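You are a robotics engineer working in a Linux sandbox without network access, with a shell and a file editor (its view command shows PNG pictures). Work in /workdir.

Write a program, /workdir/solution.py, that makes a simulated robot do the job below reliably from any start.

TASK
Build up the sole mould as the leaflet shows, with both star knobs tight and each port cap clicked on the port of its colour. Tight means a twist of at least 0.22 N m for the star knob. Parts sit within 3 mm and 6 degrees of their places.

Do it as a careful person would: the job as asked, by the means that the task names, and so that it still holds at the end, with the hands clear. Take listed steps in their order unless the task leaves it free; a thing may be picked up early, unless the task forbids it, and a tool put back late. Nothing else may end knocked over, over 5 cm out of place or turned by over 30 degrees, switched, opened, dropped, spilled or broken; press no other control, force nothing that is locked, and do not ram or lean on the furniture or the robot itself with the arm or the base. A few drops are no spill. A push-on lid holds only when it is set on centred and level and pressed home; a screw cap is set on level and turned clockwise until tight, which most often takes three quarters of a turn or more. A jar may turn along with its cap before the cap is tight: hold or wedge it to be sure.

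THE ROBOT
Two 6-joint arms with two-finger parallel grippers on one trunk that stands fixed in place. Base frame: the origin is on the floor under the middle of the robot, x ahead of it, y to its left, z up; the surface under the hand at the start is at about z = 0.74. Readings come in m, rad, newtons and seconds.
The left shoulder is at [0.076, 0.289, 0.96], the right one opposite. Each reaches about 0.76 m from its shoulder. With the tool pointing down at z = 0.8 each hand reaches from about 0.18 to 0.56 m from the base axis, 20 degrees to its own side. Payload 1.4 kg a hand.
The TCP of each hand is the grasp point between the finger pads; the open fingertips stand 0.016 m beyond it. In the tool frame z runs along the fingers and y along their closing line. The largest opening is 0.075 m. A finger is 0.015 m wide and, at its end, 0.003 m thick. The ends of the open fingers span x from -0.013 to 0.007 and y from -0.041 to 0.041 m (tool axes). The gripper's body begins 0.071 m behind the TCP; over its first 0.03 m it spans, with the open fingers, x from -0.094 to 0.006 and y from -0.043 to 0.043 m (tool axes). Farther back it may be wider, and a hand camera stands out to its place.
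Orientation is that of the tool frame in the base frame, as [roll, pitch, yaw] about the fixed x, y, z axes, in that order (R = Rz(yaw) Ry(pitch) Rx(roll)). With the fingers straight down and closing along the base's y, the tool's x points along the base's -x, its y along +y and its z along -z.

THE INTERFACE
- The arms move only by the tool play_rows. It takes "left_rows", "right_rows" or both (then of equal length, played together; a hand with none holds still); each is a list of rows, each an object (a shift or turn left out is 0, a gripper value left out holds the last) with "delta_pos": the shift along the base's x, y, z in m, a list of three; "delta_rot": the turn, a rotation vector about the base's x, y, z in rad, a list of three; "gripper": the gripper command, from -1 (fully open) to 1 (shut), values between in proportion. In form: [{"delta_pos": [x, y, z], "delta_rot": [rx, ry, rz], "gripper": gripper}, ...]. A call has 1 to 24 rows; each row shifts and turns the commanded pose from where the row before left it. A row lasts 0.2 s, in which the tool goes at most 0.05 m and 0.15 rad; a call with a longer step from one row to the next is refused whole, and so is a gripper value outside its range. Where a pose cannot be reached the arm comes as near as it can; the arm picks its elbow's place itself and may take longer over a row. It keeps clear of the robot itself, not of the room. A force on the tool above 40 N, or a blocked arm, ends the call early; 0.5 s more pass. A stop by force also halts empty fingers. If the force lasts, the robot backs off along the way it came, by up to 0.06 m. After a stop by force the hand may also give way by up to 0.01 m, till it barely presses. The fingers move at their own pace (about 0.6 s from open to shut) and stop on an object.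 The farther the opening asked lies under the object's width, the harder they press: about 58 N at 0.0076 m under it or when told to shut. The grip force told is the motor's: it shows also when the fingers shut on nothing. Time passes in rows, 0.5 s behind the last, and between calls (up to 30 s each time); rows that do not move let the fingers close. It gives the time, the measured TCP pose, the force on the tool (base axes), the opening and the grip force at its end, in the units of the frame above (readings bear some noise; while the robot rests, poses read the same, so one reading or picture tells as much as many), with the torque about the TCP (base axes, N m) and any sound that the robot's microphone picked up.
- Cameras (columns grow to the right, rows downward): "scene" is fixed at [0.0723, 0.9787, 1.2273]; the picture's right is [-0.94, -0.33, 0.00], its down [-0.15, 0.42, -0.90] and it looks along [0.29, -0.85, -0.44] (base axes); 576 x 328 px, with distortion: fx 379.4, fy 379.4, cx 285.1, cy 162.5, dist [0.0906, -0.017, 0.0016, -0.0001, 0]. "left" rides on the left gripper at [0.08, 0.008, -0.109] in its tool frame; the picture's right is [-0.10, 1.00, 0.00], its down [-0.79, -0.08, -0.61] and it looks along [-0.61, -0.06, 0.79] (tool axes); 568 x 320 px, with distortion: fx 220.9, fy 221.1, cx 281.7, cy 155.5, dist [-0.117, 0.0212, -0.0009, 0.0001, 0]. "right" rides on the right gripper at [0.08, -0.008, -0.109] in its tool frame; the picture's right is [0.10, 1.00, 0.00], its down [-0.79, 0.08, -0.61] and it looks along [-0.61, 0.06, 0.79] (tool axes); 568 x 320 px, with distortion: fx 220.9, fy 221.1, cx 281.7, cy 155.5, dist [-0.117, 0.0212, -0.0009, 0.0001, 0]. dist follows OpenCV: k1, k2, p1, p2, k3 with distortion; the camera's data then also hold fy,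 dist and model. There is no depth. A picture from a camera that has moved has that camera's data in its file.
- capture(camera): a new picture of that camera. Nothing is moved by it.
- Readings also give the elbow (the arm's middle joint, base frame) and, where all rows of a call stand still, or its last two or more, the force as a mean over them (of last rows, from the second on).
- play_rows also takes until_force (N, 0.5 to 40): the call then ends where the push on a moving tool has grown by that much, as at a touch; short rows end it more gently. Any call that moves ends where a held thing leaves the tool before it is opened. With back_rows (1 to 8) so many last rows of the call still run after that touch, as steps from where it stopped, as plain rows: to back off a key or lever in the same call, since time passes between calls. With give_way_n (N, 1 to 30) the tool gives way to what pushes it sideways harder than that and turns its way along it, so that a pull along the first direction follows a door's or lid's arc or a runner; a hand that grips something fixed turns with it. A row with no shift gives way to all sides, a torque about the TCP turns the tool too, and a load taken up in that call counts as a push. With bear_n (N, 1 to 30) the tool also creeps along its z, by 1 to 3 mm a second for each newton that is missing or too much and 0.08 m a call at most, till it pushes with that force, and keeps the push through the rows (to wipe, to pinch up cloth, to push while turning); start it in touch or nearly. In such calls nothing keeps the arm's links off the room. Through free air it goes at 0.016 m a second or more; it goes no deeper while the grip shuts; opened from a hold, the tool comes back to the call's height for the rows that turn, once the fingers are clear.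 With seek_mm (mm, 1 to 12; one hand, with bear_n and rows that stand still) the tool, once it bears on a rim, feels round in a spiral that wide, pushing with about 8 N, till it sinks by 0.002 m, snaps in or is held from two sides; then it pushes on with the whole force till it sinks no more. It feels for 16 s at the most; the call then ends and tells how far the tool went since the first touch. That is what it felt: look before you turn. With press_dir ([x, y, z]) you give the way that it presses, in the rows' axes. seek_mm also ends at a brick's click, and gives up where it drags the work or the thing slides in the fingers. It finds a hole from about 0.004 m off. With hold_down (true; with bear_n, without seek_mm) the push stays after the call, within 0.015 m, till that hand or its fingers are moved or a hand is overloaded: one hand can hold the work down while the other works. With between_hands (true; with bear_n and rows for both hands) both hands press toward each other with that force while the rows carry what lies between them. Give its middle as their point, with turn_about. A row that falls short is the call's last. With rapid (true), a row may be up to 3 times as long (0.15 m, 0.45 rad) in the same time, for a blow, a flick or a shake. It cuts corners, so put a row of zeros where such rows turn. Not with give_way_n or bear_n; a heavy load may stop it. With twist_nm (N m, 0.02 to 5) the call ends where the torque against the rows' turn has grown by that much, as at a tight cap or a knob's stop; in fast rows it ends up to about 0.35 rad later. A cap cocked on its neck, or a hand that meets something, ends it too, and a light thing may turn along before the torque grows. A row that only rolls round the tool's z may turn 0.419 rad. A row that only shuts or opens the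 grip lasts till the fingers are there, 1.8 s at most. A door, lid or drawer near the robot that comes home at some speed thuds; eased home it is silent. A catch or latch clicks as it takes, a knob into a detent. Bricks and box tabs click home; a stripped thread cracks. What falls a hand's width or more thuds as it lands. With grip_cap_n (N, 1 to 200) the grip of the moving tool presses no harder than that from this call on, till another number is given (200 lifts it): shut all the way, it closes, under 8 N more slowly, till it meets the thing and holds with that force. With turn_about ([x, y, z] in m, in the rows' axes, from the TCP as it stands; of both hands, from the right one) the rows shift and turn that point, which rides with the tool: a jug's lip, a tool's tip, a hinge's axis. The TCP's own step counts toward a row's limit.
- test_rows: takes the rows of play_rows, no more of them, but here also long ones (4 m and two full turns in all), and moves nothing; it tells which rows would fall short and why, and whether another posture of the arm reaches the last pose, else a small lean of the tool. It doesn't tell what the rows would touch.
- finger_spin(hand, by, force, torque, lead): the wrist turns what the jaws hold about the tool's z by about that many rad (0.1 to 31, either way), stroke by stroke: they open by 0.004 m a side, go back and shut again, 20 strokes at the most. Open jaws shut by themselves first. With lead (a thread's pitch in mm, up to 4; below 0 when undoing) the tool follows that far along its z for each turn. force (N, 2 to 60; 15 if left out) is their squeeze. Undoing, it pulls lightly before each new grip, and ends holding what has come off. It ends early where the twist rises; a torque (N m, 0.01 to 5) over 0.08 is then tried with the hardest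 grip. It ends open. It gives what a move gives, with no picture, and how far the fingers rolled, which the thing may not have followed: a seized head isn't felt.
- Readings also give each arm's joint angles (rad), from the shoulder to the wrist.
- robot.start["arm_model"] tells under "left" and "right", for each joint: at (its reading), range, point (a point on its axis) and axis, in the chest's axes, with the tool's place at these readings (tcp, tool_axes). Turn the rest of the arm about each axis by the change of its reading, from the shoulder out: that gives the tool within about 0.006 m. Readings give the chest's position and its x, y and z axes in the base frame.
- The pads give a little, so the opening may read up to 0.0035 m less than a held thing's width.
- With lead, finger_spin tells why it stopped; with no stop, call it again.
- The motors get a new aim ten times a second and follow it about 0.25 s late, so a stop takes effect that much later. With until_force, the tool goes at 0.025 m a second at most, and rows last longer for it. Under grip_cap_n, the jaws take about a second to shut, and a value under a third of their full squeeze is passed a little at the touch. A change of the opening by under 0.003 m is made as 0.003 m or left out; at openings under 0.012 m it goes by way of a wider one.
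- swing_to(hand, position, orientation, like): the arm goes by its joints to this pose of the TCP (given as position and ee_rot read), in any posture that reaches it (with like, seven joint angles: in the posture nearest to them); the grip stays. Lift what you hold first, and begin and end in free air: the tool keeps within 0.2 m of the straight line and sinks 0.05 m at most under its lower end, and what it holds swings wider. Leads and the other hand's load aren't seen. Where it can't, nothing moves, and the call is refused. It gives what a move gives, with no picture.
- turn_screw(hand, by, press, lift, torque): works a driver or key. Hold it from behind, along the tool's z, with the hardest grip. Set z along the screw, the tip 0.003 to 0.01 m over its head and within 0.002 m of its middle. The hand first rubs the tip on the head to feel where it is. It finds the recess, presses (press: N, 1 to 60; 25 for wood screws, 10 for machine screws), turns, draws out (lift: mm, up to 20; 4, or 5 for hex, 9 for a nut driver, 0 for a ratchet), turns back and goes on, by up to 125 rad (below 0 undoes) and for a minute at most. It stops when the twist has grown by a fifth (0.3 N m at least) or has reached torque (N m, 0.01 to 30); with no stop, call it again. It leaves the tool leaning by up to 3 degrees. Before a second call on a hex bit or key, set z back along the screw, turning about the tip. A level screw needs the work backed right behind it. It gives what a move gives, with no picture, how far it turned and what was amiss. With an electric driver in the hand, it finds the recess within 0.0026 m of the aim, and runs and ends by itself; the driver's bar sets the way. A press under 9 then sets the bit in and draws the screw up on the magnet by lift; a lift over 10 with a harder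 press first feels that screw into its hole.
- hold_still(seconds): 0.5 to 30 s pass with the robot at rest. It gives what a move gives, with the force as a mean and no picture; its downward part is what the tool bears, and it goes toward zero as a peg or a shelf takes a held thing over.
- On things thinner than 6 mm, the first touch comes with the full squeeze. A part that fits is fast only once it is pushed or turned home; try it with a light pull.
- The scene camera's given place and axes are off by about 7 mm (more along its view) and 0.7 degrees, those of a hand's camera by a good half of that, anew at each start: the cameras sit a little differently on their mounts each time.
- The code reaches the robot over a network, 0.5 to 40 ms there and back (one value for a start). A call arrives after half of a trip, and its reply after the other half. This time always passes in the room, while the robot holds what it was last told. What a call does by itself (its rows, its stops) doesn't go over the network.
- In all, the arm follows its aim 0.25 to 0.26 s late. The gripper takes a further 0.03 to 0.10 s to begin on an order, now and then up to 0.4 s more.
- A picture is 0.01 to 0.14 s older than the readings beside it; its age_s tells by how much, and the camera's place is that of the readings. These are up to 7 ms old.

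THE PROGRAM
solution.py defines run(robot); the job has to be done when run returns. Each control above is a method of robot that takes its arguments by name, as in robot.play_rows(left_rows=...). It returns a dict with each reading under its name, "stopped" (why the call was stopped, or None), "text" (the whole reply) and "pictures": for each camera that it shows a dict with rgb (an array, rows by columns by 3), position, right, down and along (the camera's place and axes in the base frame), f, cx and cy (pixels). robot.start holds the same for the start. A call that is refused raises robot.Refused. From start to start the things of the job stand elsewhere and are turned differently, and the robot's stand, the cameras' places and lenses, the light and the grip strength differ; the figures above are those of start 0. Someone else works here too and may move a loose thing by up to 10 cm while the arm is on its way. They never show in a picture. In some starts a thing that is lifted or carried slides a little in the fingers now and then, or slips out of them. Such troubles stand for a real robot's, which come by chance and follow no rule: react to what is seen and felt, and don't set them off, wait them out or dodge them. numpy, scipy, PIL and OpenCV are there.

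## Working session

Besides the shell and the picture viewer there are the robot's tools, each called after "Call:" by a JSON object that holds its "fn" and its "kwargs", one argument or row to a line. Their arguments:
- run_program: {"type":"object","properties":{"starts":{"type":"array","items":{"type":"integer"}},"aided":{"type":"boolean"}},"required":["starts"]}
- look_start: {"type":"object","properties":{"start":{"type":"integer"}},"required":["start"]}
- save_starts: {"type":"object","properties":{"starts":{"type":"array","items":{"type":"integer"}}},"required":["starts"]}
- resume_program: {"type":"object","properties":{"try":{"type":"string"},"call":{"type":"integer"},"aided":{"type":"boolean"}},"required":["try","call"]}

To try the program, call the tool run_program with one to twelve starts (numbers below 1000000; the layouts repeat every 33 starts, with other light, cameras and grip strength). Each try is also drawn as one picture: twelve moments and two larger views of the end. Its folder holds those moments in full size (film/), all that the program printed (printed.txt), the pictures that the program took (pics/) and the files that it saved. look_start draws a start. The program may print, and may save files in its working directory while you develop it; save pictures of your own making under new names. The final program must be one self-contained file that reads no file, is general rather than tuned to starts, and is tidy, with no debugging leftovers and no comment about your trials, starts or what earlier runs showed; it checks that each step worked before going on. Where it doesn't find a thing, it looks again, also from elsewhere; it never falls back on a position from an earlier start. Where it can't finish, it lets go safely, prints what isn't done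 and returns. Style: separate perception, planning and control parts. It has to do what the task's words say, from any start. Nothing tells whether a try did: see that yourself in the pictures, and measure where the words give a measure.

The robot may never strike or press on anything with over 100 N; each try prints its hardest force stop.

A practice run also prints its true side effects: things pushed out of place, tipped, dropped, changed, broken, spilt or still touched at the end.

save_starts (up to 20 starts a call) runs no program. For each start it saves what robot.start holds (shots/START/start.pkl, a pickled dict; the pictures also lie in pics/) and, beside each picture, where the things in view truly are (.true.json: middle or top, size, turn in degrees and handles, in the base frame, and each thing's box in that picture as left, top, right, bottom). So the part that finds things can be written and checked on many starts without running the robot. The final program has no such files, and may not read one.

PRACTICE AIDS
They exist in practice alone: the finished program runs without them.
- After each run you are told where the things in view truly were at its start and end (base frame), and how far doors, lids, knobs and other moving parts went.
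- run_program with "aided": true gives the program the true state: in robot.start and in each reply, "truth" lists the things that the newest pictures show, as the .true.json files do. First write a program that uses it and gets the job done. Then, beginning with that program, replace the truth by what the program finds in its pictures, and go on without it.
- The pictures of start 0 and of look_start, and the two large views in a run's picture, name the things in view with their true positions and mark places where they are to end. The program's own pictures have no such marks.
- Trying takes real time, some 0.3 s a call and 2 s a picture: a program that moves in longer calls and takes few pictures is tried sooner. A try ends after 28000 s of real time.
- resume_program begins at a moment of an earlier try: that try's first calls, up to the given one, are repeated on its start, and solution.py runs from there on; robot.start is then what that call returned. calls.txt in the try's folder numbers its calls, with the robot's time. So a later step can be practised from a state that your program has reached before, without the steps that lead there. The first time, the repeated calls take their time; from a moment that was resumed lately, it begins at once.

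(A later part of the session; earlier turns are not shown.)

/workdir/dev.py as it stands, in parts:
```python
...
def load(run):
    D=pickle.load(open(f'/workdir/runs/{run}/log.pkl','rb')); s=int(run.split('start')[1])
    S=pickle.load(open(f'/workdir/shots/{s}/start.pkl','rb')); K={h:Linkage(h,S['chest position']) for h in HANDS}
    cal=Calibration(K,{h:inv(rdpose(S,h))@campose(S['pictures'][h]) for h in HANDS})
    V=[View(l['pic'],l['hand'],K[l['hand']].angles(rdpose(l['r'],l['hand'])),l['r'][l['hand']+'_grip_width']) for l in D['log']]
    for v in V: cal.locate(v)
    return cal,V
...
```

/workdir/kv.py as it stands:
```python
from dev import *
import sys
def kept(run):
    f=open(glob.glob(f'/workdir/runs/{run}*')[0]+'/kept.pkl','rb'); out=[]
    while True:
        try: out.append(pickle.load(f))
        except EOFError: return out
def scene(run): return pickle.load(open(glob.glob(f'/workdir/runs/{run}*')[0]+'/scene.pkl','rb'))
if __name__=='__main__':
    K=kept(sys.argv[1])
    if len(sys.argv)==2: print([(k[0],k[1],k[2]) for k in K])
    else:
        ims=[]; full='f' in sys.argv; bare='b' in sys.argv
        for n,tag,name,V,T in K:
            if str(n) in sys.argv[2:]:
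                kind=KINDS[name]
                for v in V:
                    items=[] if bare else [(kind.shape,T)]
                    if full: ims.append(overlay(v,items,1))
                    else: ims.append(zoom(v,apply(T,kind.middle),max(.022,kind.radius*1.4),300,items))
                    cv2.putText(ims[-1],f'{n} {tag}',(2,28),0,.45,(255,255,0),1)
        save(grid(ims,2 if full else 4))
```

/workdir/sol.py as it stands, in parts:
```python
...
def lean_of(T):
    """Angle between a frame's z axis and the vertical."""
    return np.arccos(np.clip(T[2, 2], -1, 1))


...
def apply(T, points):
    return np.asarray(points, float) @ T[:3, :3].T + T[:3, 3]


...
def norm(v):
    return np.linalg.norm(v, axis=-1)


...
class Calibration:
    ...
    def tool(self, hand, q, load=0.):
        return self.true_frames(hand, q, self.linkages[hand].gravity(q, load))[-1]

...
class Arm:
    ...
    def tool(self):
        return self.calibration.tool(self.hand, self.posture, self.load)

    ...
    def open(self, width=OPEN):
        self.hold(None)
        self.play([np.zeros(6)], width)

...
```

Call:
{"fn": "run_program", "kwargs": {
  "starts": [7,8,9,10,11,12,13,14],
  "aided": true
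}}

```text
start 7: the program ran to its end; ended at 847 s after 692 calls; force stops 0; side effects: none; picture: runs/026_start7/film.png
truly, at the start (base frame, m): mould base middle [0.357, 0.145, 0.775], turned -143.0 degrees; outer side ring middle [0.284, 0.45, 0.76], turned -83.0 degrees; inner side ring middle [0.367, 0.46, 0.76], turned -83.0 degrees; core plate middle [0.473, 0.473, 0.774], turned -83.0 degrees; heel insert middle [0.277, -0.065, 0.754], turned -150.0 degrees; waist insert middle [0.312, -0.15, 0.754], turned -90.0 degrees; toe insert middle [0.312, -0.233, 0.754], turned -90.0 degrees; vent plug middle [0.368, -0.031, 0.755], turned -70.0 degrees; guide pin middle [0.515, -0.05, 0.777], turned -90.0 degrees; guide pin middle [0.515, -0.092, 0.777], turned -90.0 degrees; guide pin middle [0.515, -0.134, 0.777], turned -90.0 degrees; guide pin middle [0.515, -0.176, 0.777], turned -90.0 degrees; sprue bush middle [0.375, -0.172, 0.759], turned 69.0 degrees; clamp collar middle [0.36, -0.085, 0.752], turned -26.0 degrees; clamp collar middle [0.254, -0.256, 0.752], turned -100.0 degrees; star knob middle [0.43, -0.062, 0.76], turned 129.0 degrees
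truly, at the end (base frame, m): mould base middle [0.357, 0.145, 0.775], turned -143.0 degrees; outer side ring middle [0.341, 0.168, 0.774], turned -144.0 degrees; inner side ring middle [0.375, 0.123, 0.781], turned -143.0 degrees; core plate middle [0.473, 0.473, 0.774], turned -83.0 degrees; heel insert middle [0.398, 0.176, 0.768], turned -143.0 degrees; waist insert middle [0.359, 0.147, 0.768], turned -143.0 degrees; toe insert middle [0.318, 0.116, 0.768], turned -144.0 degrees; vent plug middle [0.359, 0.147, 0.769], turned -122.0 degrees; guide pin middle [0.396, 0.227, 0.775], turned -142.0 degrees; guide pin middle [0.447, 0.159, 0.775], turned -143.0 degrees; guide pin middle [0.268, 0.131, 0.775], turned -84.0 degrees; guide pin middle [0.319, 0.063, 0.775], turned -110.0 degrees; sprue bush middle [0.375, -0.172, 0.759], turned 69.0 degrees; clamp collar middle [0.36, -0.085, 0.752], turned -26.0 degrees; clamp collar middle [0.254, -0.256, 0.752], turned -100.0 degrees; star knob middle [0.43, -0.062, 0.76], turned 129.0 degrees
STOP Trouble('the inner ring is not to be seen')
left 9

start 8: the program ran to its end; ended at 894 s after 706 calls; force stops 0; side effects: none; picture: runs/026_start8/film.png
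truly, at the start (base frame, m): mould base middle [0.448, 0.143, 0.775], turned 13.0 degrees; outer side ring middle [0.333, 0.487, 0.76], turned -87.0 degrees; inner side ring middle [0.416, 0.49, 0.76], turned -87.0 degrees; core plate middle [0.522, 0.495, 0.774], turned -87.0 degrees; heel insert middle [0.303, -0.054, 0.754], turned -85.0 degrees; waist insert middle [0.362, -0.15, 0.754], turned -90.0 degrees; toe insert middle [0.367, -0.255, 0.754], turned 54.0 degrees; vent plug middle [0.417, -0.121, 0.755], turned -93.0 degrees; guide pin middle [0.565, -0.05, 0.777], turned -90.0 degrees; guide pin middle [0.565, -0.092, 0.777], turned -90.0 degrees; guide pin middle [0.565, -0.134, 0.777], turned -90.0 degrees; guide pin middle [0.565, -0.176, 0.777], turned -90.0 degrees; sprue bush middle [0.597, -0.255, 0.759], turned 39.0 degrees; clamp collar middle [0.373, -0.04, 0.752], turned -133.0 degrees; clamp collar middle [0.435, -0.154, 0.752], turned -90.0 degrees; star knob middle [0.498, -0.06, 0.76], turned -90.0 degrees
truly, at the end (base frame, m): mould base middle [0.448, 0.143, 0.775], turned 13.0 degrees; outer side ring middle [0.454, 0.116, 0.774], turned 13.0 degrees; inner side ring middle [0.44, 0.171, 0.781], turned 13.0 degrees; core plate middle [0.522, 0.495, 0.774], turned -87.0 degrees; guide pin middle [0.515, 0.203, 0.775], turned -44.0 degrees; guide pin middle [0.535, 0.121, 0.775], turned -119.0 degrees; sprue bush middle [0.597, -0.255, 0.759], turned 39.0 degrees; clamp collar middle [0.373, -0.04, 0.752], turned -133.0 degrees; clamp collar middle [0.435, -0.154, 0.752], turned -90.0 degrees; star knob middle [0.498, -0.06, 0.76], turned -90.0 degrees; star knob middle [0.498, -0.135, 0.76], turned -90.0 degrees; red port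 cap middle [0.632, -0.164, 0.749], turned 14.0 degrees; blue port cap middle [0.47, -0.243, 0.757], turned -127.0 degrees; mould plate board middle [0.442, 0.492, 0.75], turned -87.0 degrees; mould parts board middle [0.45, -0.15, 0.751], turned -90.0 degrees
STOP Trouble('the inner ring is not to be seen')
left 9

start 9: the program ran to its end; ended at 788 s after 600 calls; force stops 0; side effects: none; picture: runs/026_start9/film.png
truly, at the start (base frame, m): mould base middle [0.446, 0.311, 0.775], turned 161.0 degrees; outer side ring middle [0.311, 0.662, 0.76], turned 105.0 degrees; inner side ring middle [0.423, 0.605, 0.76], turned -90.0 degrees; core plate middle [0.53, 0.605, 0.774], turned -90.0 degrees; heel insert middle [0.315, 0.093, 0.754], turned 177.0 degrees; waist insert middle [0.334, -0.002, 0.754], turned 58.0 degrees; toe insert middle [0.363, -0.095, 0.754], turned -88.0 degrees; vent plug middle [0.45, 0.137, 0.747], turned -14.0 degrees; guide pin middle [0.56, 0.094, 0.777], turned -88.0 degrees; guide pin middle [0.562, 0.052, 0.777], turned -88.0 degrees; guide pin middle [0.563, 0.01, 0.777], turned -88.0 degrees; guide pin middle [0.564, -0.032, 0.777], turned -88.0 degrees; sprue bush middle [0.439, -0.101, 0.759], turned -9.0 degrees; clamp collar middle [0.375, 0.1, 0.752], turned -104.0 degrees; clamp collar middle [0.429, -0.029, 0.752], turned 153.0 degrees; star knob middle [0.494, 0.082, 0.76], turned -88.0 degrees
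truly, at the end (base frame, m): mould base middle [0.446, 0.311, 0.775], turned 161.0 degrees; outer side ring middle [0.311, 0.662, 0.76], turned 105.0 degrees; inner side ring middle [0.423, 0.605, 0.76], turned -90.0 degrees; core plate middle [0.53, 0.605, 0.774], turned -90.0 degrees; heel insert middle [0.496, 0.295, 0.768], turned 162.0 degrees; waist insert middle [0.45, 0.31, 0.768], turned 161.0 degrees; toe insert middle [0.4, 0.326, 0.768], turned 161.0 degrees; guide pin middle [0.366, 0.363, 0.767], turned 141.0 degrees; guide pin middle [0.536, 0.325, 0.775], turned -98.0 degrees; guide pin middle [0.563, 0.01, 0.777], turned -88.0 degrees; sprue bush middle [0.439, -0.101, 0.759], turned -9.0 degrees; clamp collar middle [0.376, 0.101, 0.752], turned -104.0 degrees; clamp collar middle [0.429, -0.029, 0.752], turned 153.0 degrees; star knob middle [0.494, 0.082, 0.76], turned -88.0 degrees; star knob middle [0.427, 0.027, 0.76], turned 113.0 degrees; red port cap middle [0.489, -0.108, 0.757], turned -128.0 degrees
STOP Trouble('the pin is not to be seen')
left 14

start 10: the program ran to its end; ended at 1527 s after 1092 calls; force stops 0; side effects: none; picture: runs/026_start10/film.png
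truly, at the start (base frame, m): mould base middle [0.409, 0.149, 0.775], turned -179.0 degrees; outer side ring middle [0.286, 0.505, 0.76], turned -95.0 degrees; inner side ring middle [0.355, 0.49, 0.76], turned 86.0 degrees; core plate middle [0.475, 0.489, 0.774], turned -95.0 degrees; heel insert middle [0.305, -0.059, 0.754], turned -67.0 degrees; waist insert middle [0.312, -0.15, 0.754], turned -90.0 degrees; toe insert middle [0.278, -0.253, 0.754], turned -43.0 degrees; vent plug middle [0.385, -0.045, 0.755], turned -90.0 degrees; guide pin middle [0.515, -0.05, 0.777], turned -90.0 degrees; guide pin middle [0.515, -0.092, 0.777], turned -90.0 degrees; guide pin middle [0.515, -0.134, 0.777], turned -90.0 degrees; guide pin middle [0.515, -0.176, 0.777], turned -90.0 degrees; sprue bush middle [0.463, -0.21, 0.759], turned 167.0 degrees; clamp collar middle [0.433, -0.004, 0.744], turned -149.0 degrees; clamp collar middle [0.397, -0.147, 0.752], turned -33.0 degrees; star knob middle [0.448, -0.06, 0.76], turned -90.0 degrees
truly, at the end (base frame, m): mould base middle [0.409, 0.149, 0.775], turned -179.0 degrees; outer side ring middle [0.409, 0.176, 0.774], turned -179.0 degrees; inner side ring middle [0.409, 0.121, 0.774], turned -179.0 degrees; core plate middle [0.408, 0.149, 0.8], turned -179.0 degrees; guide pin middle [0.488, 0.193, 0.775], turned -146.0 degrees; guide pin middle [0.328, 0.189, 0.775], turned -75.0 degrees; sprue bush middle [0.359, 0.148, 0.797], turned -70.0 degrees; clamp collar middle [0.522, 0.151, 0.798], turned -133.0 degrees; clamp collar middle [0.295, 0.147, 0.798], turned -66.0 degrees; star knob middle [0.522, 0.152, 0.814], turned -100.0 degrees; star knob middle [0.296, 0.146, 0.814], turned -102.0 degrees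; red port cap middle [0.525, 0.208, 0.774], turned -55.0 degrees; blue port cap middle [0.544, -0.187, 0.757], turned -150.0 degrees; mould plate board middle [0.395, 0.496, 0.75], turned -95.0 degrees; mould parts board middle [0.4, -0.15, 0.751], turned -90.0 degrees
STOP Trouble('the blue cap does not go onto its seat')
left 1

start 11: the program ran to its end; ended at 1098 s after 947 calls; force stops 0; side effects: none; picture: runs/026_start11/film.png
truly, at the start (base frame, m): mould base middle [0.357, 0.182, 0.775], turned -9.0 degrees; outer side ring middle [0.282, 0.492, 0.76], turned -86.0 degrees; inner side ring middle [0.365, 0.498, 0.76], turned -86.0 degrees; core plate middle [0.471, 0.506, 0.774], turned -86.0 degrees; heel insert middle [0.274, 0.037, 0.752], turned -93.0 degrees; waist insert middle [0.311, -0.086, 0.754], turned 3.0 degrees; toe insert middle [0.326, -0.163, 0.754], turned -4.0 degrees; vent plug middle [0.379, -0.059, 0.755], turned 91.0 degrees; guide pin middle [0.515, 0.0, 0.777], turned -90.0 degrees; guide pin middle [0.515, -0.042, 0.777], turned -90.0 degrees; guide pin middle [0.515, -0.084, 0.777], turned -90.0 degrees; guide pin middle [0.515, -0.126, 0.777], turned -90.0 degrees; sprue bush middle [0.515, -0.185, 0.765], turned -90.0 degrees; clamp collar middle [0.399, 0.051, 0.744], turned -60.0 degrees; clamp collar middle [0.385, -0.104, 0.752], turned -90.0 degrees; star knob middle [0.448, -0.01, 0.76], turned -90.0 degrees
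truly, at the end (base frame, m): mould base middle [0.357, 0.182, 0.775], turned -9.0 degrees; outer side ring middle [0.354, 0.155, 0.774], turned -9.0 degrees; inner side ring middle [0.362, 0.209, 0.774], turned -9.0 degrees; core plate middle [0.357, 0.182, 0.804], turned -9.0 degrees; guide pin middle [0.285, 0.236, 0.775], turned 48.0 degrees; guide pin middle [0.443, 0.211, 0.775], turned -65.0 degrees; sprue bush middle [0.515, -0.185, 0.765], turned -90.0 degrees; clamp collar middle [0.385, -0.104, 0.752], turned -90.0 degrees; star knob middle [0.448, -0.01, 0.76], turned -90.0 degrees; star knob middle [0.448, -0.085, 0.76], turned -90.0 degrees; red port cap middle [0.484, -0.095, 0.757], turned 174.0 degrees; blue port cap middle [0.403, -0.165, 0.757], turned 140.0 degrees; mould plate board middle [0.391, 0.5, 0.75], turned -86.0 degrees; mould parts board middle [0.4, -0.1, 0.751], turned -90.0 degrees
STOP Trouble('the plate is not to be seen')
left 8

start 12: the program ran to its end; ended at 814 s after 646 calls; force stops 0; side effects: none; picture: runs/026_start12/film.png
truly, at the start (base frame, m): mould base middle [0.461, 0.255, 0.775], turned -158.0 degrees; outer side ring middle [0.342, 0.613, 0.76], turned -100.0 degrees; inner side ring middle [0.424, 0.598, 0.76], turned -100.0 degrees; core plate middle [0.529, 0.579, 0.774], turned -100.0 degrees; heel insert middle [0.334, 0.064, 0.754], turned 150.0 degrees; waist insert middle [0.362, -0.05, 0.754], turned -90.0 degrees; toe insert middle [0.3, -0.127, 0.754], turned -178.0 degrees; vent plug middle [0.414, 0.069, 0.755], turned 145.0 degrees; guide pin middle [0.565, 0.05, 0.777], turned -90.0 degrees; guide pin middle [0.565, 0.008, 0.777], turned -90.0 degrees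; guide pin middle [0.565, -0.034, 0.777], turned -90.0 degrees; guide pin middle [0.565, -0.076, 0.777], turned -90.0 degrees; clamp collar middle [0.435, 0.024, 0.752], turned 32.0 degrees; clamp collar middle [0.491, -0.155, 0.752], turned -36.0 degrees; star knob middle [0.498, 0.04, 0.76], turned -90.0 degrees; star knob middle [0.498, -0.035, 0.76], turned -90.0 degrees
truly, at the end (base frame, m): mould base middle [0.461, 0.255, 0.775], turned -158.0 degrees; outer side ring middle [0.45, 0.28, 0.774], turned -159.0 degrees; inner side ring middle [0.47, 0.229, 0.774], turned -159.0 degrees; core plate middle [0.46, 0.255, 0.8], turned -158.0 degrees; guide pin middle [0.52, 0.323, 0.775], turned -152.0 degrees; guide pin middle [0.371, 0.265, 0.775], turned -157.0 degrees; guide pin middle [0.55, 0.245, 0.775], turned -143.0 degrees; guide pin middle [0.401, 0.186, 0.775], turned -24.0 degrees; sprue bush middle [0.611, -0.103, 0.752], turned 54.0 degrees; clamp collar middle [0.435, 0.024, 0.752], turned 32.0 degrees; clamp collar middle [0.491, -0.154, 0.752], turned -36.0 degrees; star knob middle [0.498, 0.041, 0.76], turned -90.0 degrees; star knob middle [0.498, -0.034, 0.76], turned -90.0 degrees; red port cap middle [0.513, -0.104, 0.757], turned 98.0 degrees; blue port cap middle [0.474, -0.097, 0.757], turned 80.0 degrees; mould plate board middle [0.45, 0.593, 0.75], turned -100.0 degrees
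STOP Trouble('the sprue is not to be seen')
left 7

start 13: the program ran to its end; ended at 882 s after 710 calls; force stops 0; side effects: none; picture: runs/026_start13/film.png
truly, at the start (base frame, m): mould base middle [0.384, 0.21, 0.775], turned 179.0 degrees; outer side ring middle [0.286, 0.454, 0.76], turned -84.0 degrees; inner side ring middle [0.368, 0.463, 0.76], turned -84.0 degrees; core plate middle [0.474, 0.474, 0.774], turned -84.0 degrees; heel insert middle [0.258, -0.003, 0.754], turned 93.0 degrees; waist insert middle [0.293, -0.079, 0.754], turned -100.0 degrees; toe insert middle [0.296, -0.2, 0.754], turned 56.0 degrees; vent plug middle [0.426, -0.055, 0.755], turned 149.0 degrees; guide pin middle [0.515, 0.0, 0.777], turned -90.0 degrees; guide pin middle [0.515, -0.042, 0.777], turned -90.0 degrees; guide pin middle [0.515, -0.084, 0.777], turned -90.0 degrees; guide pin middle [0.515, -0.126, 0.777], turned -90.0 degrees; sprue bush middle [0.578, -0.197, 0.751], turned -26.0 degrees; clamp collar middle [0.385, -0.048, 0.752], turned -90.0 degrees; clamp collar middle [0.391, -0.183, 0.752], turned 24.0 degrees; star knob middle [0.448, -0.01, 0.76], turned -90.0 degrees
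truly, at the end (base frame, m): mould base middle [0.384, 0.21, 0.775], turned 179.0 degrees; outer side ring middle [0.385, 0.238, 0.774], turned 179.0 degrees; inner side ring middle [0.384, 0.182, 0.774], turned 179.0 degrees; core plate middle [0.384, 0.21, 0.804], turned 179.0 degrees; guide pin middle [0.305, 0.254, 0.775], turned -57.0 degrees; guide pin middle [0.465, 0.251, 0.775], turned -137.0 degrees; sprue bush middle [0.578, -0.197, 0.751], turned -26.0 degrees; clamp collar middle [0.385, -0.048, 0.752], turned -90.0 degrees; clamp collar middle [0.391, -0.183, 0.752], turned 24.0 degrees; star knob middle [0.448, -0.01, 0.76], turned -90.0 degrees; star knob middle [0.396, 0.053, 0.752], turned 29.0 degrees; red port cap middle [0.396, -0.139, 0.757], turned 155.0 degrees; blue port cap middle [0.471, -0.133, 0.757], turned 130.0 degrees; mould plate board middle [0.395, 0.466, 0.75], turned -84.0 degrees; mould parts board middle [0.4, -0.1, 0.751], turned -90.0 degrees
STOP Trouble('the plate is not to be seen')
left 8

start 14: the program ran to its end; ended at 1658 s after 1187 calls; force stops 0; side effects: none; picture: runs/026_start14/film.png
truly, at the start (base frame, m): mould base middle [0.397, 0.203, 0.775], turned 41.0 degrees; outer side ring middle [0.293, 0.513, 0.76], turned -88.0 degrees; inner side ring middle [0.377, 0.516, 0.76], turned -88.0 degrees; core plate middle [0.483, 0.52, 0.774], turned -88.0 degrees; heel insert middle [0.284, 0.008, 0.754], turned 174.0 degrees; waist insert middle [0.272, -0.094, 0.754], turned 2.0 degrees; toe insert middle [0.357, -0.205, 0.754], turned -4.0 degrees; vent plug middle [0.378, -0.028, 0.755], turned 5.0 degrees; guide pin middle [0.513, -0.005, 0.777], turned -92.0 degrees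; guide pin middle [0.511, -0.047, 0.777], turned -92.0 degrees; guide pin middle [0.51, -0.089, 0.777], turned -92.0 degrees; guide pin middle [0.508, -0.131, 0.777], turned -92.0 degrees; sprue bush middle [0.575, -0.13, 0.751], turned -116.0 degrees; clamp collar middle [0.332, -0.073, 0.752], turned -84.0 degrees; clamp collar middle [0.287, -0.175, 0.752], turned 34.0 degrees; star knob middle [0.437, -0.03, 0.76], turned 159.0 degrees
truly, at the end (base frame, m): mould base middle [0.397, 0.203, 0.775], turned 40.0 degrees; outer side ring middle [0.415, 0.182, 0.774], turned 41.0 degrees; core plate middle [0.397, 0.203, 0.8], turned 40.0 degrees; guide pin middle [0.431, 0.287, 0.775], turned -16.0 degrees; guide pin middle [0.485, 0.223, 0.775], turned -21.0 degrees; sprue bush middle [0.435, 0.236, 0.797], turned -9.0 degrees; clamp collar middle [0.483, 0.277, 0.798], turned -46.0 degrees; star knob middle [0.483, 0.276, 0.814], turned 51.0 degrees; blue port cap middle [0.523, 0.237, 0.774], turned 79.0 degrees; mould plate board middle [0.403, 0.517, 0.75], turned -88.0 degrees; mould parts board middle [0.394, -0.1, 0.751], turned -92.0 degrees
left 0
```

```bash
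cd /workdir && cat > lg.sh <<'EOF'
#!/bin/bash
# lg.sh run step [lines] : log of one step
awk -v s="$2" '/ STEP /{on=($3==s)} on' /workdir/runs/$1/log.txt | grep -v "snap$" | sed 's/  */ /g' | cut -c1-${4:-130} | head -${3:-70}
EOF
chmod +x lg.sh; for s in 7 8 9 10 11 12 13 14; do echo "== $s: $(grep ' STEP ' runs/026_start$s/log.txt | sed 's/\[\([0-9]*\)\] STEP \([0-9]*\).*/\2:\1/' | tr '\n' ' ') $(grep END runs/026_start$s/log.txt | sed 's/.*real/real/')"; done; ./lg.sh 026_start7 9 60
```

```text
== 7: 0:59 1:105 2:135 3:199 4:232 5:266 6:303 7:345 8:386 9:436  real 1128 cpu 117
== 8: 0:55 1:88 2:166 3:222 4:270 5:317 6:358 7:395 8:427 9:465  real 1123 cpu 108
== 9: 0:55 1:193 2:223 3:290 4:319 5:360 6:397  real 918 cpu 97
== 10: 0:55 1:108 2:141 3:209 4:238 5:275 6:318 7:364 8:397 9:433 10:507 11:540 12:581 13:616 14:653 15:689 16:944 17:1017  real 2413 cpu 134
== 11: 0:55 1:86 2:116 3:149 4:177 5:214 6:253 7:313 8:351 9:644 10:737  real 1592 cpu 87
== 12: 0:73 1:103 2:168 3:208 4:236 5:275 6:310 7:343 8:385 9:422 10:464 11:496  real 1019 cpu 82
== 13: 0:55 1:87 2:154 3:197 4:239 5:274 6:317 7:354 8:411 9:447 10:484  real 1181 cpu 88
== 14: 0:64 1:96 2:128 3:203 4:229 5:277 6:309 7:348 8:391 9:433 10:527 11:560 12:625 13:662 14:736 15:774 16:1047 17:1112  real 2562 cpu 114
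[436] STEP 9 inner ring t 529.7
[440] inspect inner ring ['0.96', '0.97'] paint 0.84 ends 0.0 lean 1 [-0.6 1.2 0.7]
[440] inner ring left cost 0.6 tilt 1 touch [ 0. 0. 11.]
[442] before 0.96 paint 0.93 [ 1.6 -1.5 -0.1 -0.5 -0.1 -0.4]
[444] at grasp [ 0.1 0. -2.2 0.3 -0.1 -0.1]
[445] width 0.0282 0.03
[447] in hand 0.95 p0.98 e0.0 [ 1.4 -0.6 0.5 -0.9 -0.2 0.9] base None
[447] true-est (tool axes) [-0.2 2.1 -1.2] tilt 0 est 1.0
[450] in hand 0.85 p0.98 e0.0 [ 4. -0.3 4.3 -1.5 -0.4 2.5] base [ 0.1 0. 0.1 -0. 0. -0.1]
[450] true-est (tool axes) [ 2.4 -0.9 -3. ] tilt 1 est 1.8
[452] in hand 0.81 p0.98 e0.0 [ 0. -0.1 -0.1 0.1 0.1 0. ] base [ 0.3 -0.3 0.2 -0. 0. -0.1]
[452] true-est (tool axes) [ 3.2 -1.3 -3.1] tilt 2 est 0.1
[456] over seat [ 0.4 0.5 1.8 0. -0. -0. ]
[457] lower 0 N [ 0.5 -0.7 39.5 -0.1 -0.2 -0.2] -1.5
[458] lower 0 N [ 0.9 -1.3 38.8 -0.2 -0.4 -0.2] -3.3
[459] lower 2 N [ 0.9 -1.5 38.6 -0.2 -0.6 -0.2] -5.3
[460] lower 4 N [ 1.1 -0.5 38.2 -0.3 -0.3 0.1] -8.1
[460] fitted False 38.2
[463] in hand 0.83 p0.99 e0.0 [-0.1 -0. -0.2 0.1 -0.8 0.1] base [-0. -0. 0.1 0. -0. 0. ]
[463] true-est (tool axes) [ 1.5 -0.3 -2.7] tilt 2 est 0.8
[467] over seat [-0.2 0.3 1.2 0.1 0. -0.2]
[468] lower 0 N [ 0.5 0.2 40.1 -0.1 -0.3 -0.1] -1.8
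[469] lower 0 N [ 0.8 -0.9 39. -0.2 -0.4 -0.1] -3.0
[470] lower 0 N [ 1.1 -0.6 39.1 -0.2 -0.4 -0.1] -3.8
[471] lower 2 N [ 0.7 -1.1 38.7 -0.3 -0.6 -0.2] -4.8
[472] lower 4 N [ 1.4 0.2 38.2 -0.5 -0.7 0. ] -7.1
[472] fitted False 38.2
[475] in hand 0.78 p0.95 e0.0 [-0.1 -0. -0. 0. -0.9 0. ] base [-0.3 -0.1 0.2 -0. 0.1 -0. ]
[475] true-est (tool axes) [ 3.1 0.1 -3. ] tilt 2 est 0.9
[479] over seat [-0.9 0.1 1.4 0.1 0. -0.3]
[480] lower 0 N [ 1.4 -0.2 39. -0.2 -0.2 -0.2] -1.4
[481] lower 0 N [ 2.9 -0.7 38.9 -0.3 -0.5 -0.1] -3.9
[482] lower 2 N [ 2.9 -0.6 38.5 -0.4 -0.5 0. ] -5.6
[483] lower 4 N [ 2.5 -0.9 38.3 -0.4 -0.5 0. ] -8.1
[483] fitted False 38.3
[486] in hand 0.80 p0.96 e0.0 [ 0. 0. -0.1 0.1 -0.5 -0. ] base [ 0.4 -0.3 0.3 0. 0. -0.1]
[486] true-est (tool axes) [ 3.2 -0.7 -2.3] tilt 2 est 0.7
[490] over seat [ 0.1 -0.2 2.4 -0.1 0. 0. ]
[491] lower 0 N [-0. -1. 40.3 -0.4 -0.4 0.2] -1.0
[492] lower 0 N [ 0.1 -1.5 36.5 -0.4 -0.4 0.2] -1.4
[493] lower 0 N [ 0.2 -0.4 32.1 -0.3 -0.3 0.2] -1.1
[494] lower 0 N [ 0.4 -1.2 28.2 -0.4 -0.4 0.1] -1.3
[495] lower 0 N [-0.4 -1.7 24.2 -0.4 -0.3 -0.1] -1.4
[496] lower 0 N [-0.4 -1. 20.1 -0.4 -0.4 0. ] -1.2
[497] lower 0 N [ 0.3 -0.4 16.9 -0.4 -0.4 -0.1] -1.8
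[498] lower 0 N [ 0.2 -0.8 14.5 -0.3 -0.3 -0.1] -2.4
[499] lower 0 N [ 0.7 -0.7 13.4 -0.4 -0.4 -0.1] -3.1
[500] lower 0 N [-0. -1.1 11.8 -0.4 -0.4 -0.2] -2.8
[501] lower 0 N [-0.1 -0.7 8.9 -0.5 -0.5 -0.1] -2.0
[502] lower 0 N [-0. -0.7 7.3 -0.4 -0.4 -0.1] -2.9
[503] lower 0 N [ 0. -1. 5.8 -0.4 -0.4 -0.2] -3.0
[504] lower 0 N [ 0.2 -0.5 3.8 -0.5 -0.5 -0.1] -2.7
[505] lower 0 N [ 0.1 -0.8 3.1 -0.5 -0.5 -0.2] -3.4
[506] lower 2 N [ 0. -0.8 2.7 -0.5 -0.5 -0.2] -5.2
[507] lower 4 N [-0.1 -1.3 2.7 -0.5 -0.5 -0.2] -7.7
[508] lower 8 N [-0.7 -1.4 1.9 -0.5 -0.3 -0.2] -10.4
[509] lower 12 N [-0.6 -0.9 1.5 -0.6 -0.2 0. ] -14.2
[510] lower 16 N [-1.7 -2. 0.9 -0.8 -0.3 -0.2] -18.7
[510] fitted True 0.9
[514] on seat 1 0.70 paint 0.99 ends 0.0 height 8.0
```

```bash
cd /workdir && ./lg.sh 026_start7 9 120 | tail -n +61 | cut -c1-110| head -32; ./lg.sh 026_start8 9 90 | grep -v "lower 0" | head -50; python kv.py 026_start7 447 450 452 514
```

```text
[518] on seat 3 0.34 paint 0.97 ends 0.0 height 7.6
[522] inspect inner ring ['0.09'] paint 0.96 ends 0.0 lean 0 [0.6 1.3 0.2]
[534] inspect inner ring [] None
[538] inspect inner ring [] None
[542] inspect inner ring [] None
[554] inspect inner ring [] None
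[558] inspect inner ring [] None
[562] inspect inner ring [] None
[566] inspect inner ring ['0.33'] paint 0.99 ends 0.0 lean 5 [ 6.7 4.5 -14.3]
[626] inspect inner ring [] None
[630] inspect inner ring [] None
[690] inspect inner ring [] None
[690] Traceback (most recent call last):
 File "/workdir/devrun.py", line 64, in full
 try: stage()
 ~~~~~^^
 File "/workdir/sol.py", line 2328, in build
 parts = [self.install(step) for step in steps]
 ~~~~~~~~~~~~^^^^^^
 File "/workdir/devrun.py", line 46, in install
 p=Job.install(s,step); s.truly(step.kind); return p
 File "/workdir/sol.py", line 2267, in install
 self.locate(part)
 ~~~~~~~~~~~^^^^^^
 File "/workdir/sol.py", line 2079, in locate
 raise Trouble(f'the {part.name} is not to be seen')
sol.Trouble: the inner ring is not to be seen

[692] END ['inner ring', 'plate', 'sprue', 'collar', 'collar', 'knob', 'knob', 'red cap', 'blue cap'] real 112
[465] STEP 9 inner ring t 600.4
[469] inspect inner ring ['0.87', '0.86'] paint 0.83 ends 0.0 lean 0 [1.9 1. 0.9]
[469] inner ring left cost 0.6 tilt 0 touch [ 0. 0. 11.]
[471] before 0.95 paint 0.93 [-0.6 0.2 -0.4 -0.2 0.1 -0.2]
[476] at grasp [-0.3 0.5 0.7 -0.2 -0.1 0.2]
[477] width 0.0284 0.03
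[479] in hand 0.99 p0.95 e0.0 [ 1. -0.5 0.8 -0.1 -0.5 1.1] base None
[479] true-est (tool axes) [-1.3 -4.3 -1.3] tilt 0 est 1.3
[481] in hand 0.85 p0.89 e0.0 [-0.1 -0.1 -0.2 0.2 0.2 0. ] base [ 0. 0.2 -0. 0. -0. -0.1]
[481] true-est (tool axes) [ 0.9 0.8 -1.2] tilt 3 est 3.0
[483] in hand 0.78 p0.90 e0.0 [-0. -0. -0.1 0.1 -0. 0. ] base [ 0.1 -0.1 -0.1 0. -0.1 -0.1]
[483] true-est (tool axes) [ 1.3 1.1 -1. ] tilt 1 est 0.7
[487] over seat [ 0.1 -1.6 3.4 -0. -0.1 -0.2]
[497] lower 2 N [ 1.2 0.8 21.8 -0.1 -0.6 -0.1] -3.7
[498] lower 4 N [ 0.6 0.4 17.1 0.1 -0.6 0.1] -4.2
[499] lower 4 N [ 0.5 0.6 16.6 0.1 -0.6 0.1] -5.9
[500] lower 8 N [-0.5 0.5 14.2 0.2 -0.1 0.1] -9.2
[501] lower 8 N [-0.6 0. 14.1 0.1 -0.1 0.1] -10.1
[502] lower 12 N [-1.2 -0.2 12.7 -0. -0.4 0.1] -12.3
[503] lower 12 N [-1.1 0.1 12.7 -0. -0.4 0.1] -12.9
[504] lower 16 N [-1.5 0.1 11.3 -0.1 -0.3 0.1] -17.4
[505] lower 16 N [-1.5 -0.1 11.3 -0.1 -0.3 0.1] -18.0
[505] fitted False 11.3
[508] in hand 0.91 p0.80 e0.0 [ 0. 0. 0.1 -0.1 -8.8 1.3] base [-0.2 0.3 0.2 0. 0. -0. ]
[508] true-est (tool axes) [ 2.3 0.3 -1.8] tilt 7 est 8.6
[512] over seat [ 0.6 0.4 2.7 -0.2 -0.2 0. ]
[522] lower 2 N [ 1. 1.2 7.3 -0.1 -0.4 -0. ] -3.0
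[523] lower 2 N [ 0.3 0.5 4.4 -0. -0.4 -0.1] -2.6
[524] lower 2 N [ 0.6 0.5 3.5 -0.1 -0.4 -0.1] -3.4
[525] lower 4 N [ 0.5 0.1 3.1 -0. -0.5 -0.1] -5.7
[526] lower 8 N [ 2. 1.5 3.1 -0.1 -0.7 0.1] -9.0
[527] lower 12 N [ 1.6 0.9 2.6 0.1 -0.9 -0.1] -12.3
[528] lower 16 N [ 1.3 0.8 2.2 0.2 -0.7 -0.1] -17.4
[528] fitted True 2.2
[532] on seat 1 0.63 paint 0.95 ends 0.0 height 13.6
[537] on seat 3 0.40 paint 0.96 ends 0.0 height 17.8
[541] inspect inner ring ['0.14'] paint 0.96 ends 0.0 lean 1 [-0.1 -0.5 0.3]
[553] inspect inner ring ['0.32'] paint 0.56 ends 0.0 lean 2 [2.5 1.8 4.5]
[557] inspect inner ring [] None
[561] inspect inner ring ['0.27'] paint 0.51 ends 0.0 lean 0 [ -2.5 -12.2 5.3]
[565] inspect inner ring [] None
[577] inspect inner ring ['0.73'] paint 0.83 ends 0.0 lean 7 [-0.1 0.6 0. ]
[580] inspect inner ring ['0.45'] paint 0.85 ends 0.0 lean 7 [-1. 0.3 -0.1]
[640] inspect inner ring [] None
[644] inspect inner ring [] None
[704] inspect inner ring [] None
[704] Traceback (most recent call last):
 File "/workdir/devrun.py", line 64, in full
 try: stage()
 ~~~~~^^
```

View /workdir/v/a.png

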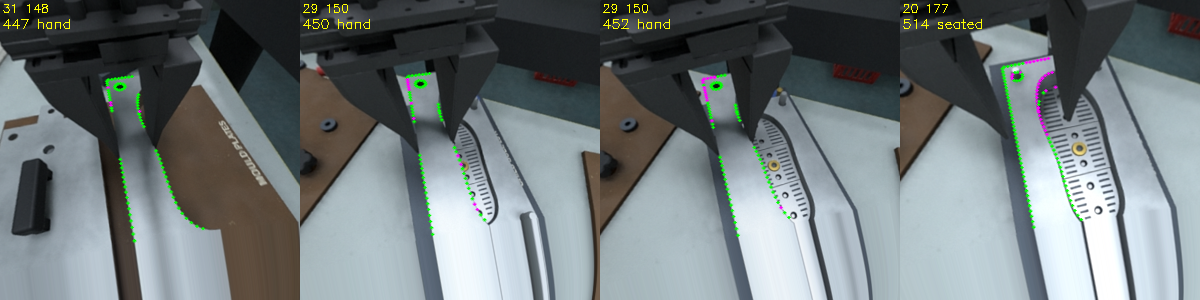

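```bash
cd /workdir && ls runs/026_start7/pics | tail -4; python - <<'EOF'
from kv import *
for run,ns in (('026_start7',(452,486)),('026_start8',(483,508))):
    for k in kept(run):
        if k[1]=='truth' and k[0] in ns: print(run,k[0],k[4]['t'])
EOF
python kv.py 026_start7 518 f b;
```

```text
732_right.json
732_right.png
735_left.json
735_left.png
026_start7 452 {'name': 'inner side ring', 'centre': [0.376, 0.124, 0.827], 'size': [0.19, 0.055, 0.024], 'yaw': -144.0, 'tilt': 2, 'foot_top_z': [0.813, 0.841]}
026_start7 486 {'name': 'inner side ring', 'centre': [0.376, 0.126, 0.826], 'size': [0.19, 0.055, 0.024], 'yaw': -143.0, 'tilt': 2, 'foot_top_z': [0.813, 0.84]}
026_start8 483 {'name': 'inner side ring', 'centre': [0.439, 0.172, 0.822], 'size': [0.19, 0.055, 0.024], 'yaw': 14.0, 'tilt': 1, 'foot_top_z': [0.808, 0.836]}
026_start8 508 {'name': 'inner side ring', 'centre': [0.439, 0.169, 0.825], 'size': [0.19, 0.055, 0.024], 'yaw': 12.0, 'tilt': 7, 'foot_top_z': [0.801, 0.849]}
```

View /workdir/v/a.png

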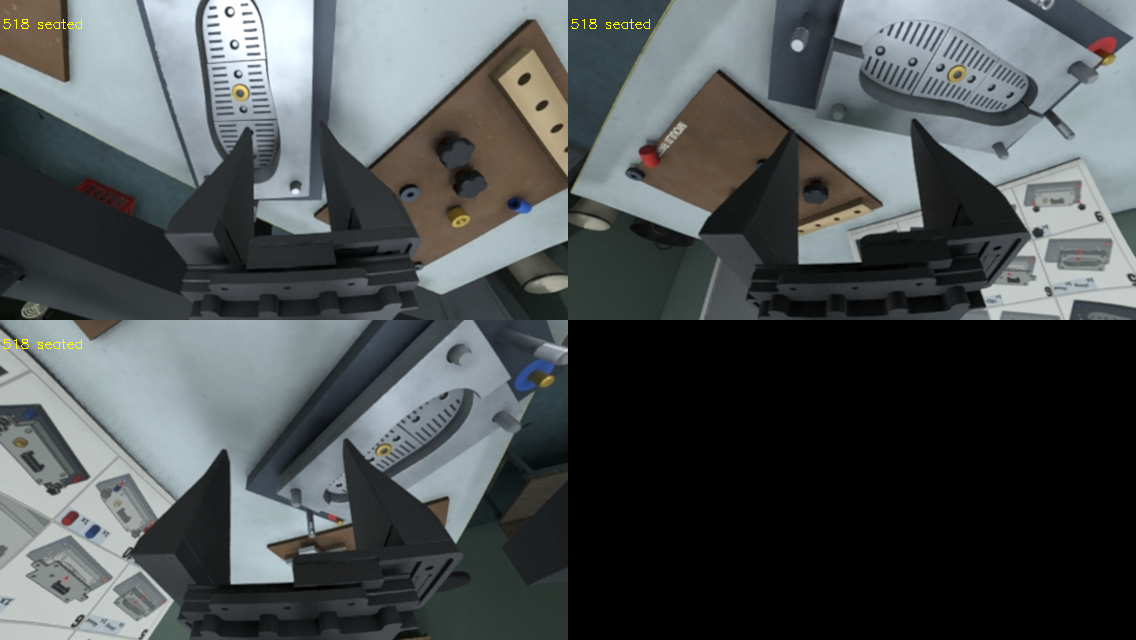

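```bash
cd /workdir && ./lg.sh 026_start11 10 36; ./lg.sh 026_start13 10 36; ./lg.sh 026_start11 8 400 | grep "fitted\|true-est\|ring\|stuck\|seat [0-9]" | awk '{printf "%s | ", $0}' | sed 's/true-est (tool axes)//g' | cut -c1-2600
```

```text
[737] STEP 10 plate t 862.5
[741] inspect plate ['0.86', '0.86'] paint 0.97 ends 0.0 lean 0 [ 0.6 1.4 -0.3]
[741] plate left cost 0.0 tilt 0 touch [0. 0. 3.]
[743] before 0.93 paint 0.89 [ 0.4 1.3 0.3 0.3 -0.2 0.1]
[747] at grasp [ 0.1 0.1 0.9 0. -0.3 -0.1]
[748] width 0.0159 0.0156
[750] in hand 0.85 p0.86 e0.0 [-1.2 0.3 0.2 0.1 -0.1 0.2] base None
[750] true-est (tool axes) [ 0.5 -2. -0.5] tilt 1 est 0.8
[752] in hand 0.72 p0.86 e0.0 [-0.1 0. 0.1 -0. 0. -0. ] base None
[752] true-est (tool axes) [-0. -0.8 -0.7] tilt 4 est 3.9
[754] in hand 0.72 p0.86 e0.0 [ 0.1 0. -0. -0. 0. -0. ] base None
[754] true-est (tool axes) [ 0.2 -0.5 -1.4] tilt 1 est 0.8
[758] over seat [-1.5 0.1 1.8 -0. 0.2 0.1]
[759] lower 0 N [ 0.6 -0.5 19.8 -0. 0.2 0.1] -1.2
[760] lower 0 N [ 1.3 -0.1 14.5 -0. 0.1 -0.2] -1.5
[761] lower 0 N [ 0.6 -0.1 8.8 0.1 -0. -0.2] -1.0
[762] lower 0 N [ 1.2 -0.5 6.7 -0.1 -0.2 -0.2] -3.2
[763] lower 0 N [ 1.5 -0.1 6.3 -0.1 -0.3 -0.1] -4.2
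[764] lower 2 N [ 1.6 0.2 4.6 -0.1 -0.4 -0.1] -5.2
[765] lower 2 N [ 1.6 0.3 4.1 -0.2 -0.5 -0.1] -5.8
[766] lower 4 N [ 0.9 0. 2.3 0. -0.5 -0.2] -7.6
[767] lower 4 N [ 0.9 0. 2.3 0. -0.5 -0.2] -7.6
[768] lower 8 N [ 1.2 0.1 1.9 0. -0.6 -0.1] -10.5
[769] lower 12 N [ 1.2 0. 1.5 -0. -0.5 -0.1] -14.2
[770] lower 16 N [ 1. -0.2 0.8 0.1 -0.5 -0.2] -18.6
[770] fitted True 0.8
[774] on seat 1 0.61 paint 0.89 ends 0.0 height 5.1
[779] on seat 3 0.72 paint 0.98 ends 0.0 height 2.7
[786] lower 0 N [ 0.3 -0.1 5.6 -0.1 0.1 -0. ] -4.0
[787] lower 0 N [ 0.4 -0. 5.6 -0.1 0.1 -0. ] -4.8
[788] lower 2 N [ 0.2 -0.4 5.3 0. 0.1 -0.1] -6.7
[789] lower 4 N [ 0.5 0.2 5.1 0. 0.1 -0. ] -9.3
[790] lower 8 N [0.5 0.4 4.7 0. 0.1 0.1] -12.2
[791] lower 12 N [ 0.2 -0.1 4.3 0.1 0.1 -0. ] -16.1
[793] on seat 1 0.71 paint 0.88 ends 0.0 height 4.7
[798] on seat 3 0.60 paint 0.97 ends 0.0 height 3.5
[484] STEP 10 plate t 623.4
[488] inspect plate ['0.92', '0.92'] paint 0.97 ends 0.0 lean 0 [-2.2 1.9 2.2]
[488] plate left cost 0.0 tilt 0 touch [0. 0. 3.]
[490] before 0.93 paint 0.89 [ 0.2 0.5 -0.3 0.1 -0.1 0.3]
[495] at grasp [ 1. 0.5 1.2 0.4 -0.3 -0.1]
[496] width 0.0158 0.0156
[498] in hand 0.80 p0.86 e0.0 [-1.1 0.4 0.1 -0. 0.1 0. ] base None
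[498] true-est (tool axes) [ 1. -0.7 -0.6] tilt 1 est 0.6
[500] in hand 0.85 p0.86 e0.0 [-0. -0. 0.1 -0.1 -0. -0. ] base None
[500] true-est (tool axes) [-0.5 -0.8 0.1] tilt 2 est 2.3
[502] in hand 0.80 p0.86 e0.0 [ 0. -0. 0. -0. 0. 0.] base None
[502] true-est (tool axes) [-0.1 0. -0.2] tilt 1 est 0.6
[506] over seat [-0.3 1.1 2.2 0.2 0. 0.1]
[507] lower 0 N [ 0.5 -0.2 20.5 0.1 -0. 0.1] -1.0
[508] lower 0 N [ 0.4 -0.8 14.8 0.1 0.2 0. ] -1.2
[509] lower 0 N [0.4 0.3 8.5 0.1 0. 0.1] -0.6
[510] lower 0 N [ 0.7 -0.8 8. 0. -0.1 -0.1] -3.8
[511] lower 2 N [ 1.1 -0.6 7.7 0. -0.1 0. ] -5.9
[512] lower 4 N [ 1.1 -0.5 7.6 0. -0.1 0. ] -8.5
[513] lower 8 N [ 0.9 -0.5 7.5 0.1 -0.2 0. ] -11.5
[514] lower 12 N [ 1. -0.6 7.3 0.1 -0.2 0.1] -15.3
[515] lower 16 N [ 1. -0.4 7. 0.2 -0.2 -0. ] -20.1
[515] fitted False 7.0
[518] in hand 0.82 p0.86 e0.0 [-0. 0. -0.1 -0.1 0.3 -0. ] base None
[518] true-est (tool axes) [-0.5 -0.8 -0.4] tilt 0 est 0.3
[522] over seat [ 0.7 0.3 3.6 0. -0.3 -0.1]
[523] lower 0 N [ 0.2 0.3 22.7 0. -0.2 -0.1] -1.0
[524] lower 0 N [ 0.6 -0.4 17.6 0.1 -0.1 -0.1] -1.2
[525] lower 0 N [ 0.5 0.9 11.4 0.1 -0.1 0.1] -0.4
[526] lower 0 N [ 1.1 0.3 7.1 0. -0.3 0.1] -1.4
[527] lower 0 N [ 1. -0.1 6.5 0. -0.4 -0. ] -3.3
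[528] lower 2 N [ 0.1 0.3 4.5 0. -0.4 -0. ] -4.3
[529] lower 2 N [ 0.5 0. 4.3 -0. -0.4 -0. ] -5.3
[530] lower 4 N [ 0.8 0.4 3.3 -0. -0.4 0.1] -7.4
[531] lower 8 N [ 0.7 0.1 3.1 0. -0.4 -0. ] -10.6
[532] lower 12 N [ 0.7 0.1 2.6 0. -0.3 -0.1] -14.5
[351] STEP 8 outer ring t 467.1 | [355] inspect outer ring ['0.87', '0.86'] paint 0.83 ends 0.0 lean 0 [1.6 0.6 1.1] | [355] outer ring left cost 1.6 tilt 15 touch [ 0. 0. 13.] | [364]  [ 0.9 -1.8 -1. ] tilt 1 est 2.0 | [367]  [-0.3 0.1 -1.2] tilt 3 est 2.0 | [369]  [ 0.2 -1. -0.7] tilt 3 est 1.8 | [376] fitted False 46.2 | [379]  [-0. -0.4 -0.5] tilt 5 est 0.6 | [386] fitted False 46.5 | [389]  [ 1.1 -0.6 -0.8] tilt 5 est 1.2 | [396] fitted False 46.6 | [399]  [ 1.3 -0.6 -1.5] tilt 5 est 0.6 | [412] fitted False 3.0 | [415]  [ 1.5 -0.3 -2.6] tilt 3 est 0.9 | [437] fitted False 4.9 | [440]  [ 0.6 0. -1.8] tilt 1 est 0.2 | [461] fitted False 8.6 | [464]  [ 1.6 -0.4 -3.2] tilt 9 est 0.5 | [482] fitted False 14.2 | [485]  [ 1.9 1. -3.9] tilt 13 est 1.0 | [503] fitted False 9.6 | [506]  [ 2.1 -0.7 -3.3] tilt 10 est 0.4 | [522] fitted False 18.1 | [525]  [ 2.2 0.5 -4.2] tilt 11 est 0.4 | [543] fitted False 13.5 | [546]  [ 2.8 -0.4 -4.5] tilt 12 est 0.9 | [562] fitted False 14.6 | [565]  [ 2.6 1.3 -4.4] tilt 12 est 0.7 | [583] fitted False 7.5 | [586]  [ 2.3 -0.8 -4. ] tilt 10 est 0.2 | [601] fitted False 17.6 | [604]  [ 2.8 1.1 -4.8] tilt 11 est 0.3 | [622] fitted False 12.5 | [625]  [ 0.3 -0.7 -2.5] tilt 12 est 11.0 | [639] fitted True -1.6 | [643] on seat 1 0.68 paint 0.99 ends 0.0 height -2.0 | [644] TRUE outer ring [ 1.3 -27.1 12. ] z [ 0. 24.] tilt 0 yaw 0.0 | 
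```

```bash
cd /workdir && cat > hs.py <<'EOF'
# builds a set of in-hand sequences with truth:  hs.py RUNS...
from kv import *
seqs=[]
for d in sorted(sum([glob.glob(f'runs/{r}*') for r in sys.argv[2:]],[])):
    run=os.path.basename(d); K=kept(run+'/../'+run) if 0 else None
    f=open(d+'/kept.pkl','rb'); K=[]
    while True:
        try: k=pickle.load(f)
        except EOFError: break
        if k[1] in('hand','truth','before'): K.append(k)
    cur=None
    for a,b in zip(K,K[1:]+[None]):
        if a[1]=='before': cur=[]; seqs.append((run,a[2],cur))
        if a[1]=='hand' and b and b[1]=='truth' and cur is not None: cur.append(dict(n=a[0],view=a[3][0],T=a[4],**b[4]))
seqs=[s for s in seqs if s[2]]
pickle.dump(seqs,open(sys.argv[1],'wb')); print(len(seqs),sum(len(s[2]) for s in seqs))
for run,name,S in seqs:
    kind=KINDS[name]; out=[]; bad=False
    for r in S:
        e=r['view'].tool[:3,:3].T@(r['centre']-apply(r['T'],kind.middle))*1e3; dt=r['t']['tilt']-lean_of(r['T'])/DEG
        bad|=(norm(e)>3.2 and r is not S[0]) or norm(e)>5 or abs(dt)>2.6; out.append(f"{r['n']}:{e[0]:.0f},{e[1]:.0f},{e[2]:.0f}/{dt:.0f}")
    if bad: print(run[4:],name,*out[:9])
EOF
OMP_NUM_THREADS=1 python hs.py hs1.pkl 026
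```

```text
Traceback (most recent call last):
  File "/workdir/hs.py", line 5, in <module>
    run=os.path.basename(d); K=kept(run+'/../'+run) if 0 else None
        ^^
NameError: name 'os' is not defined. Did you forget to import 'os'?
```

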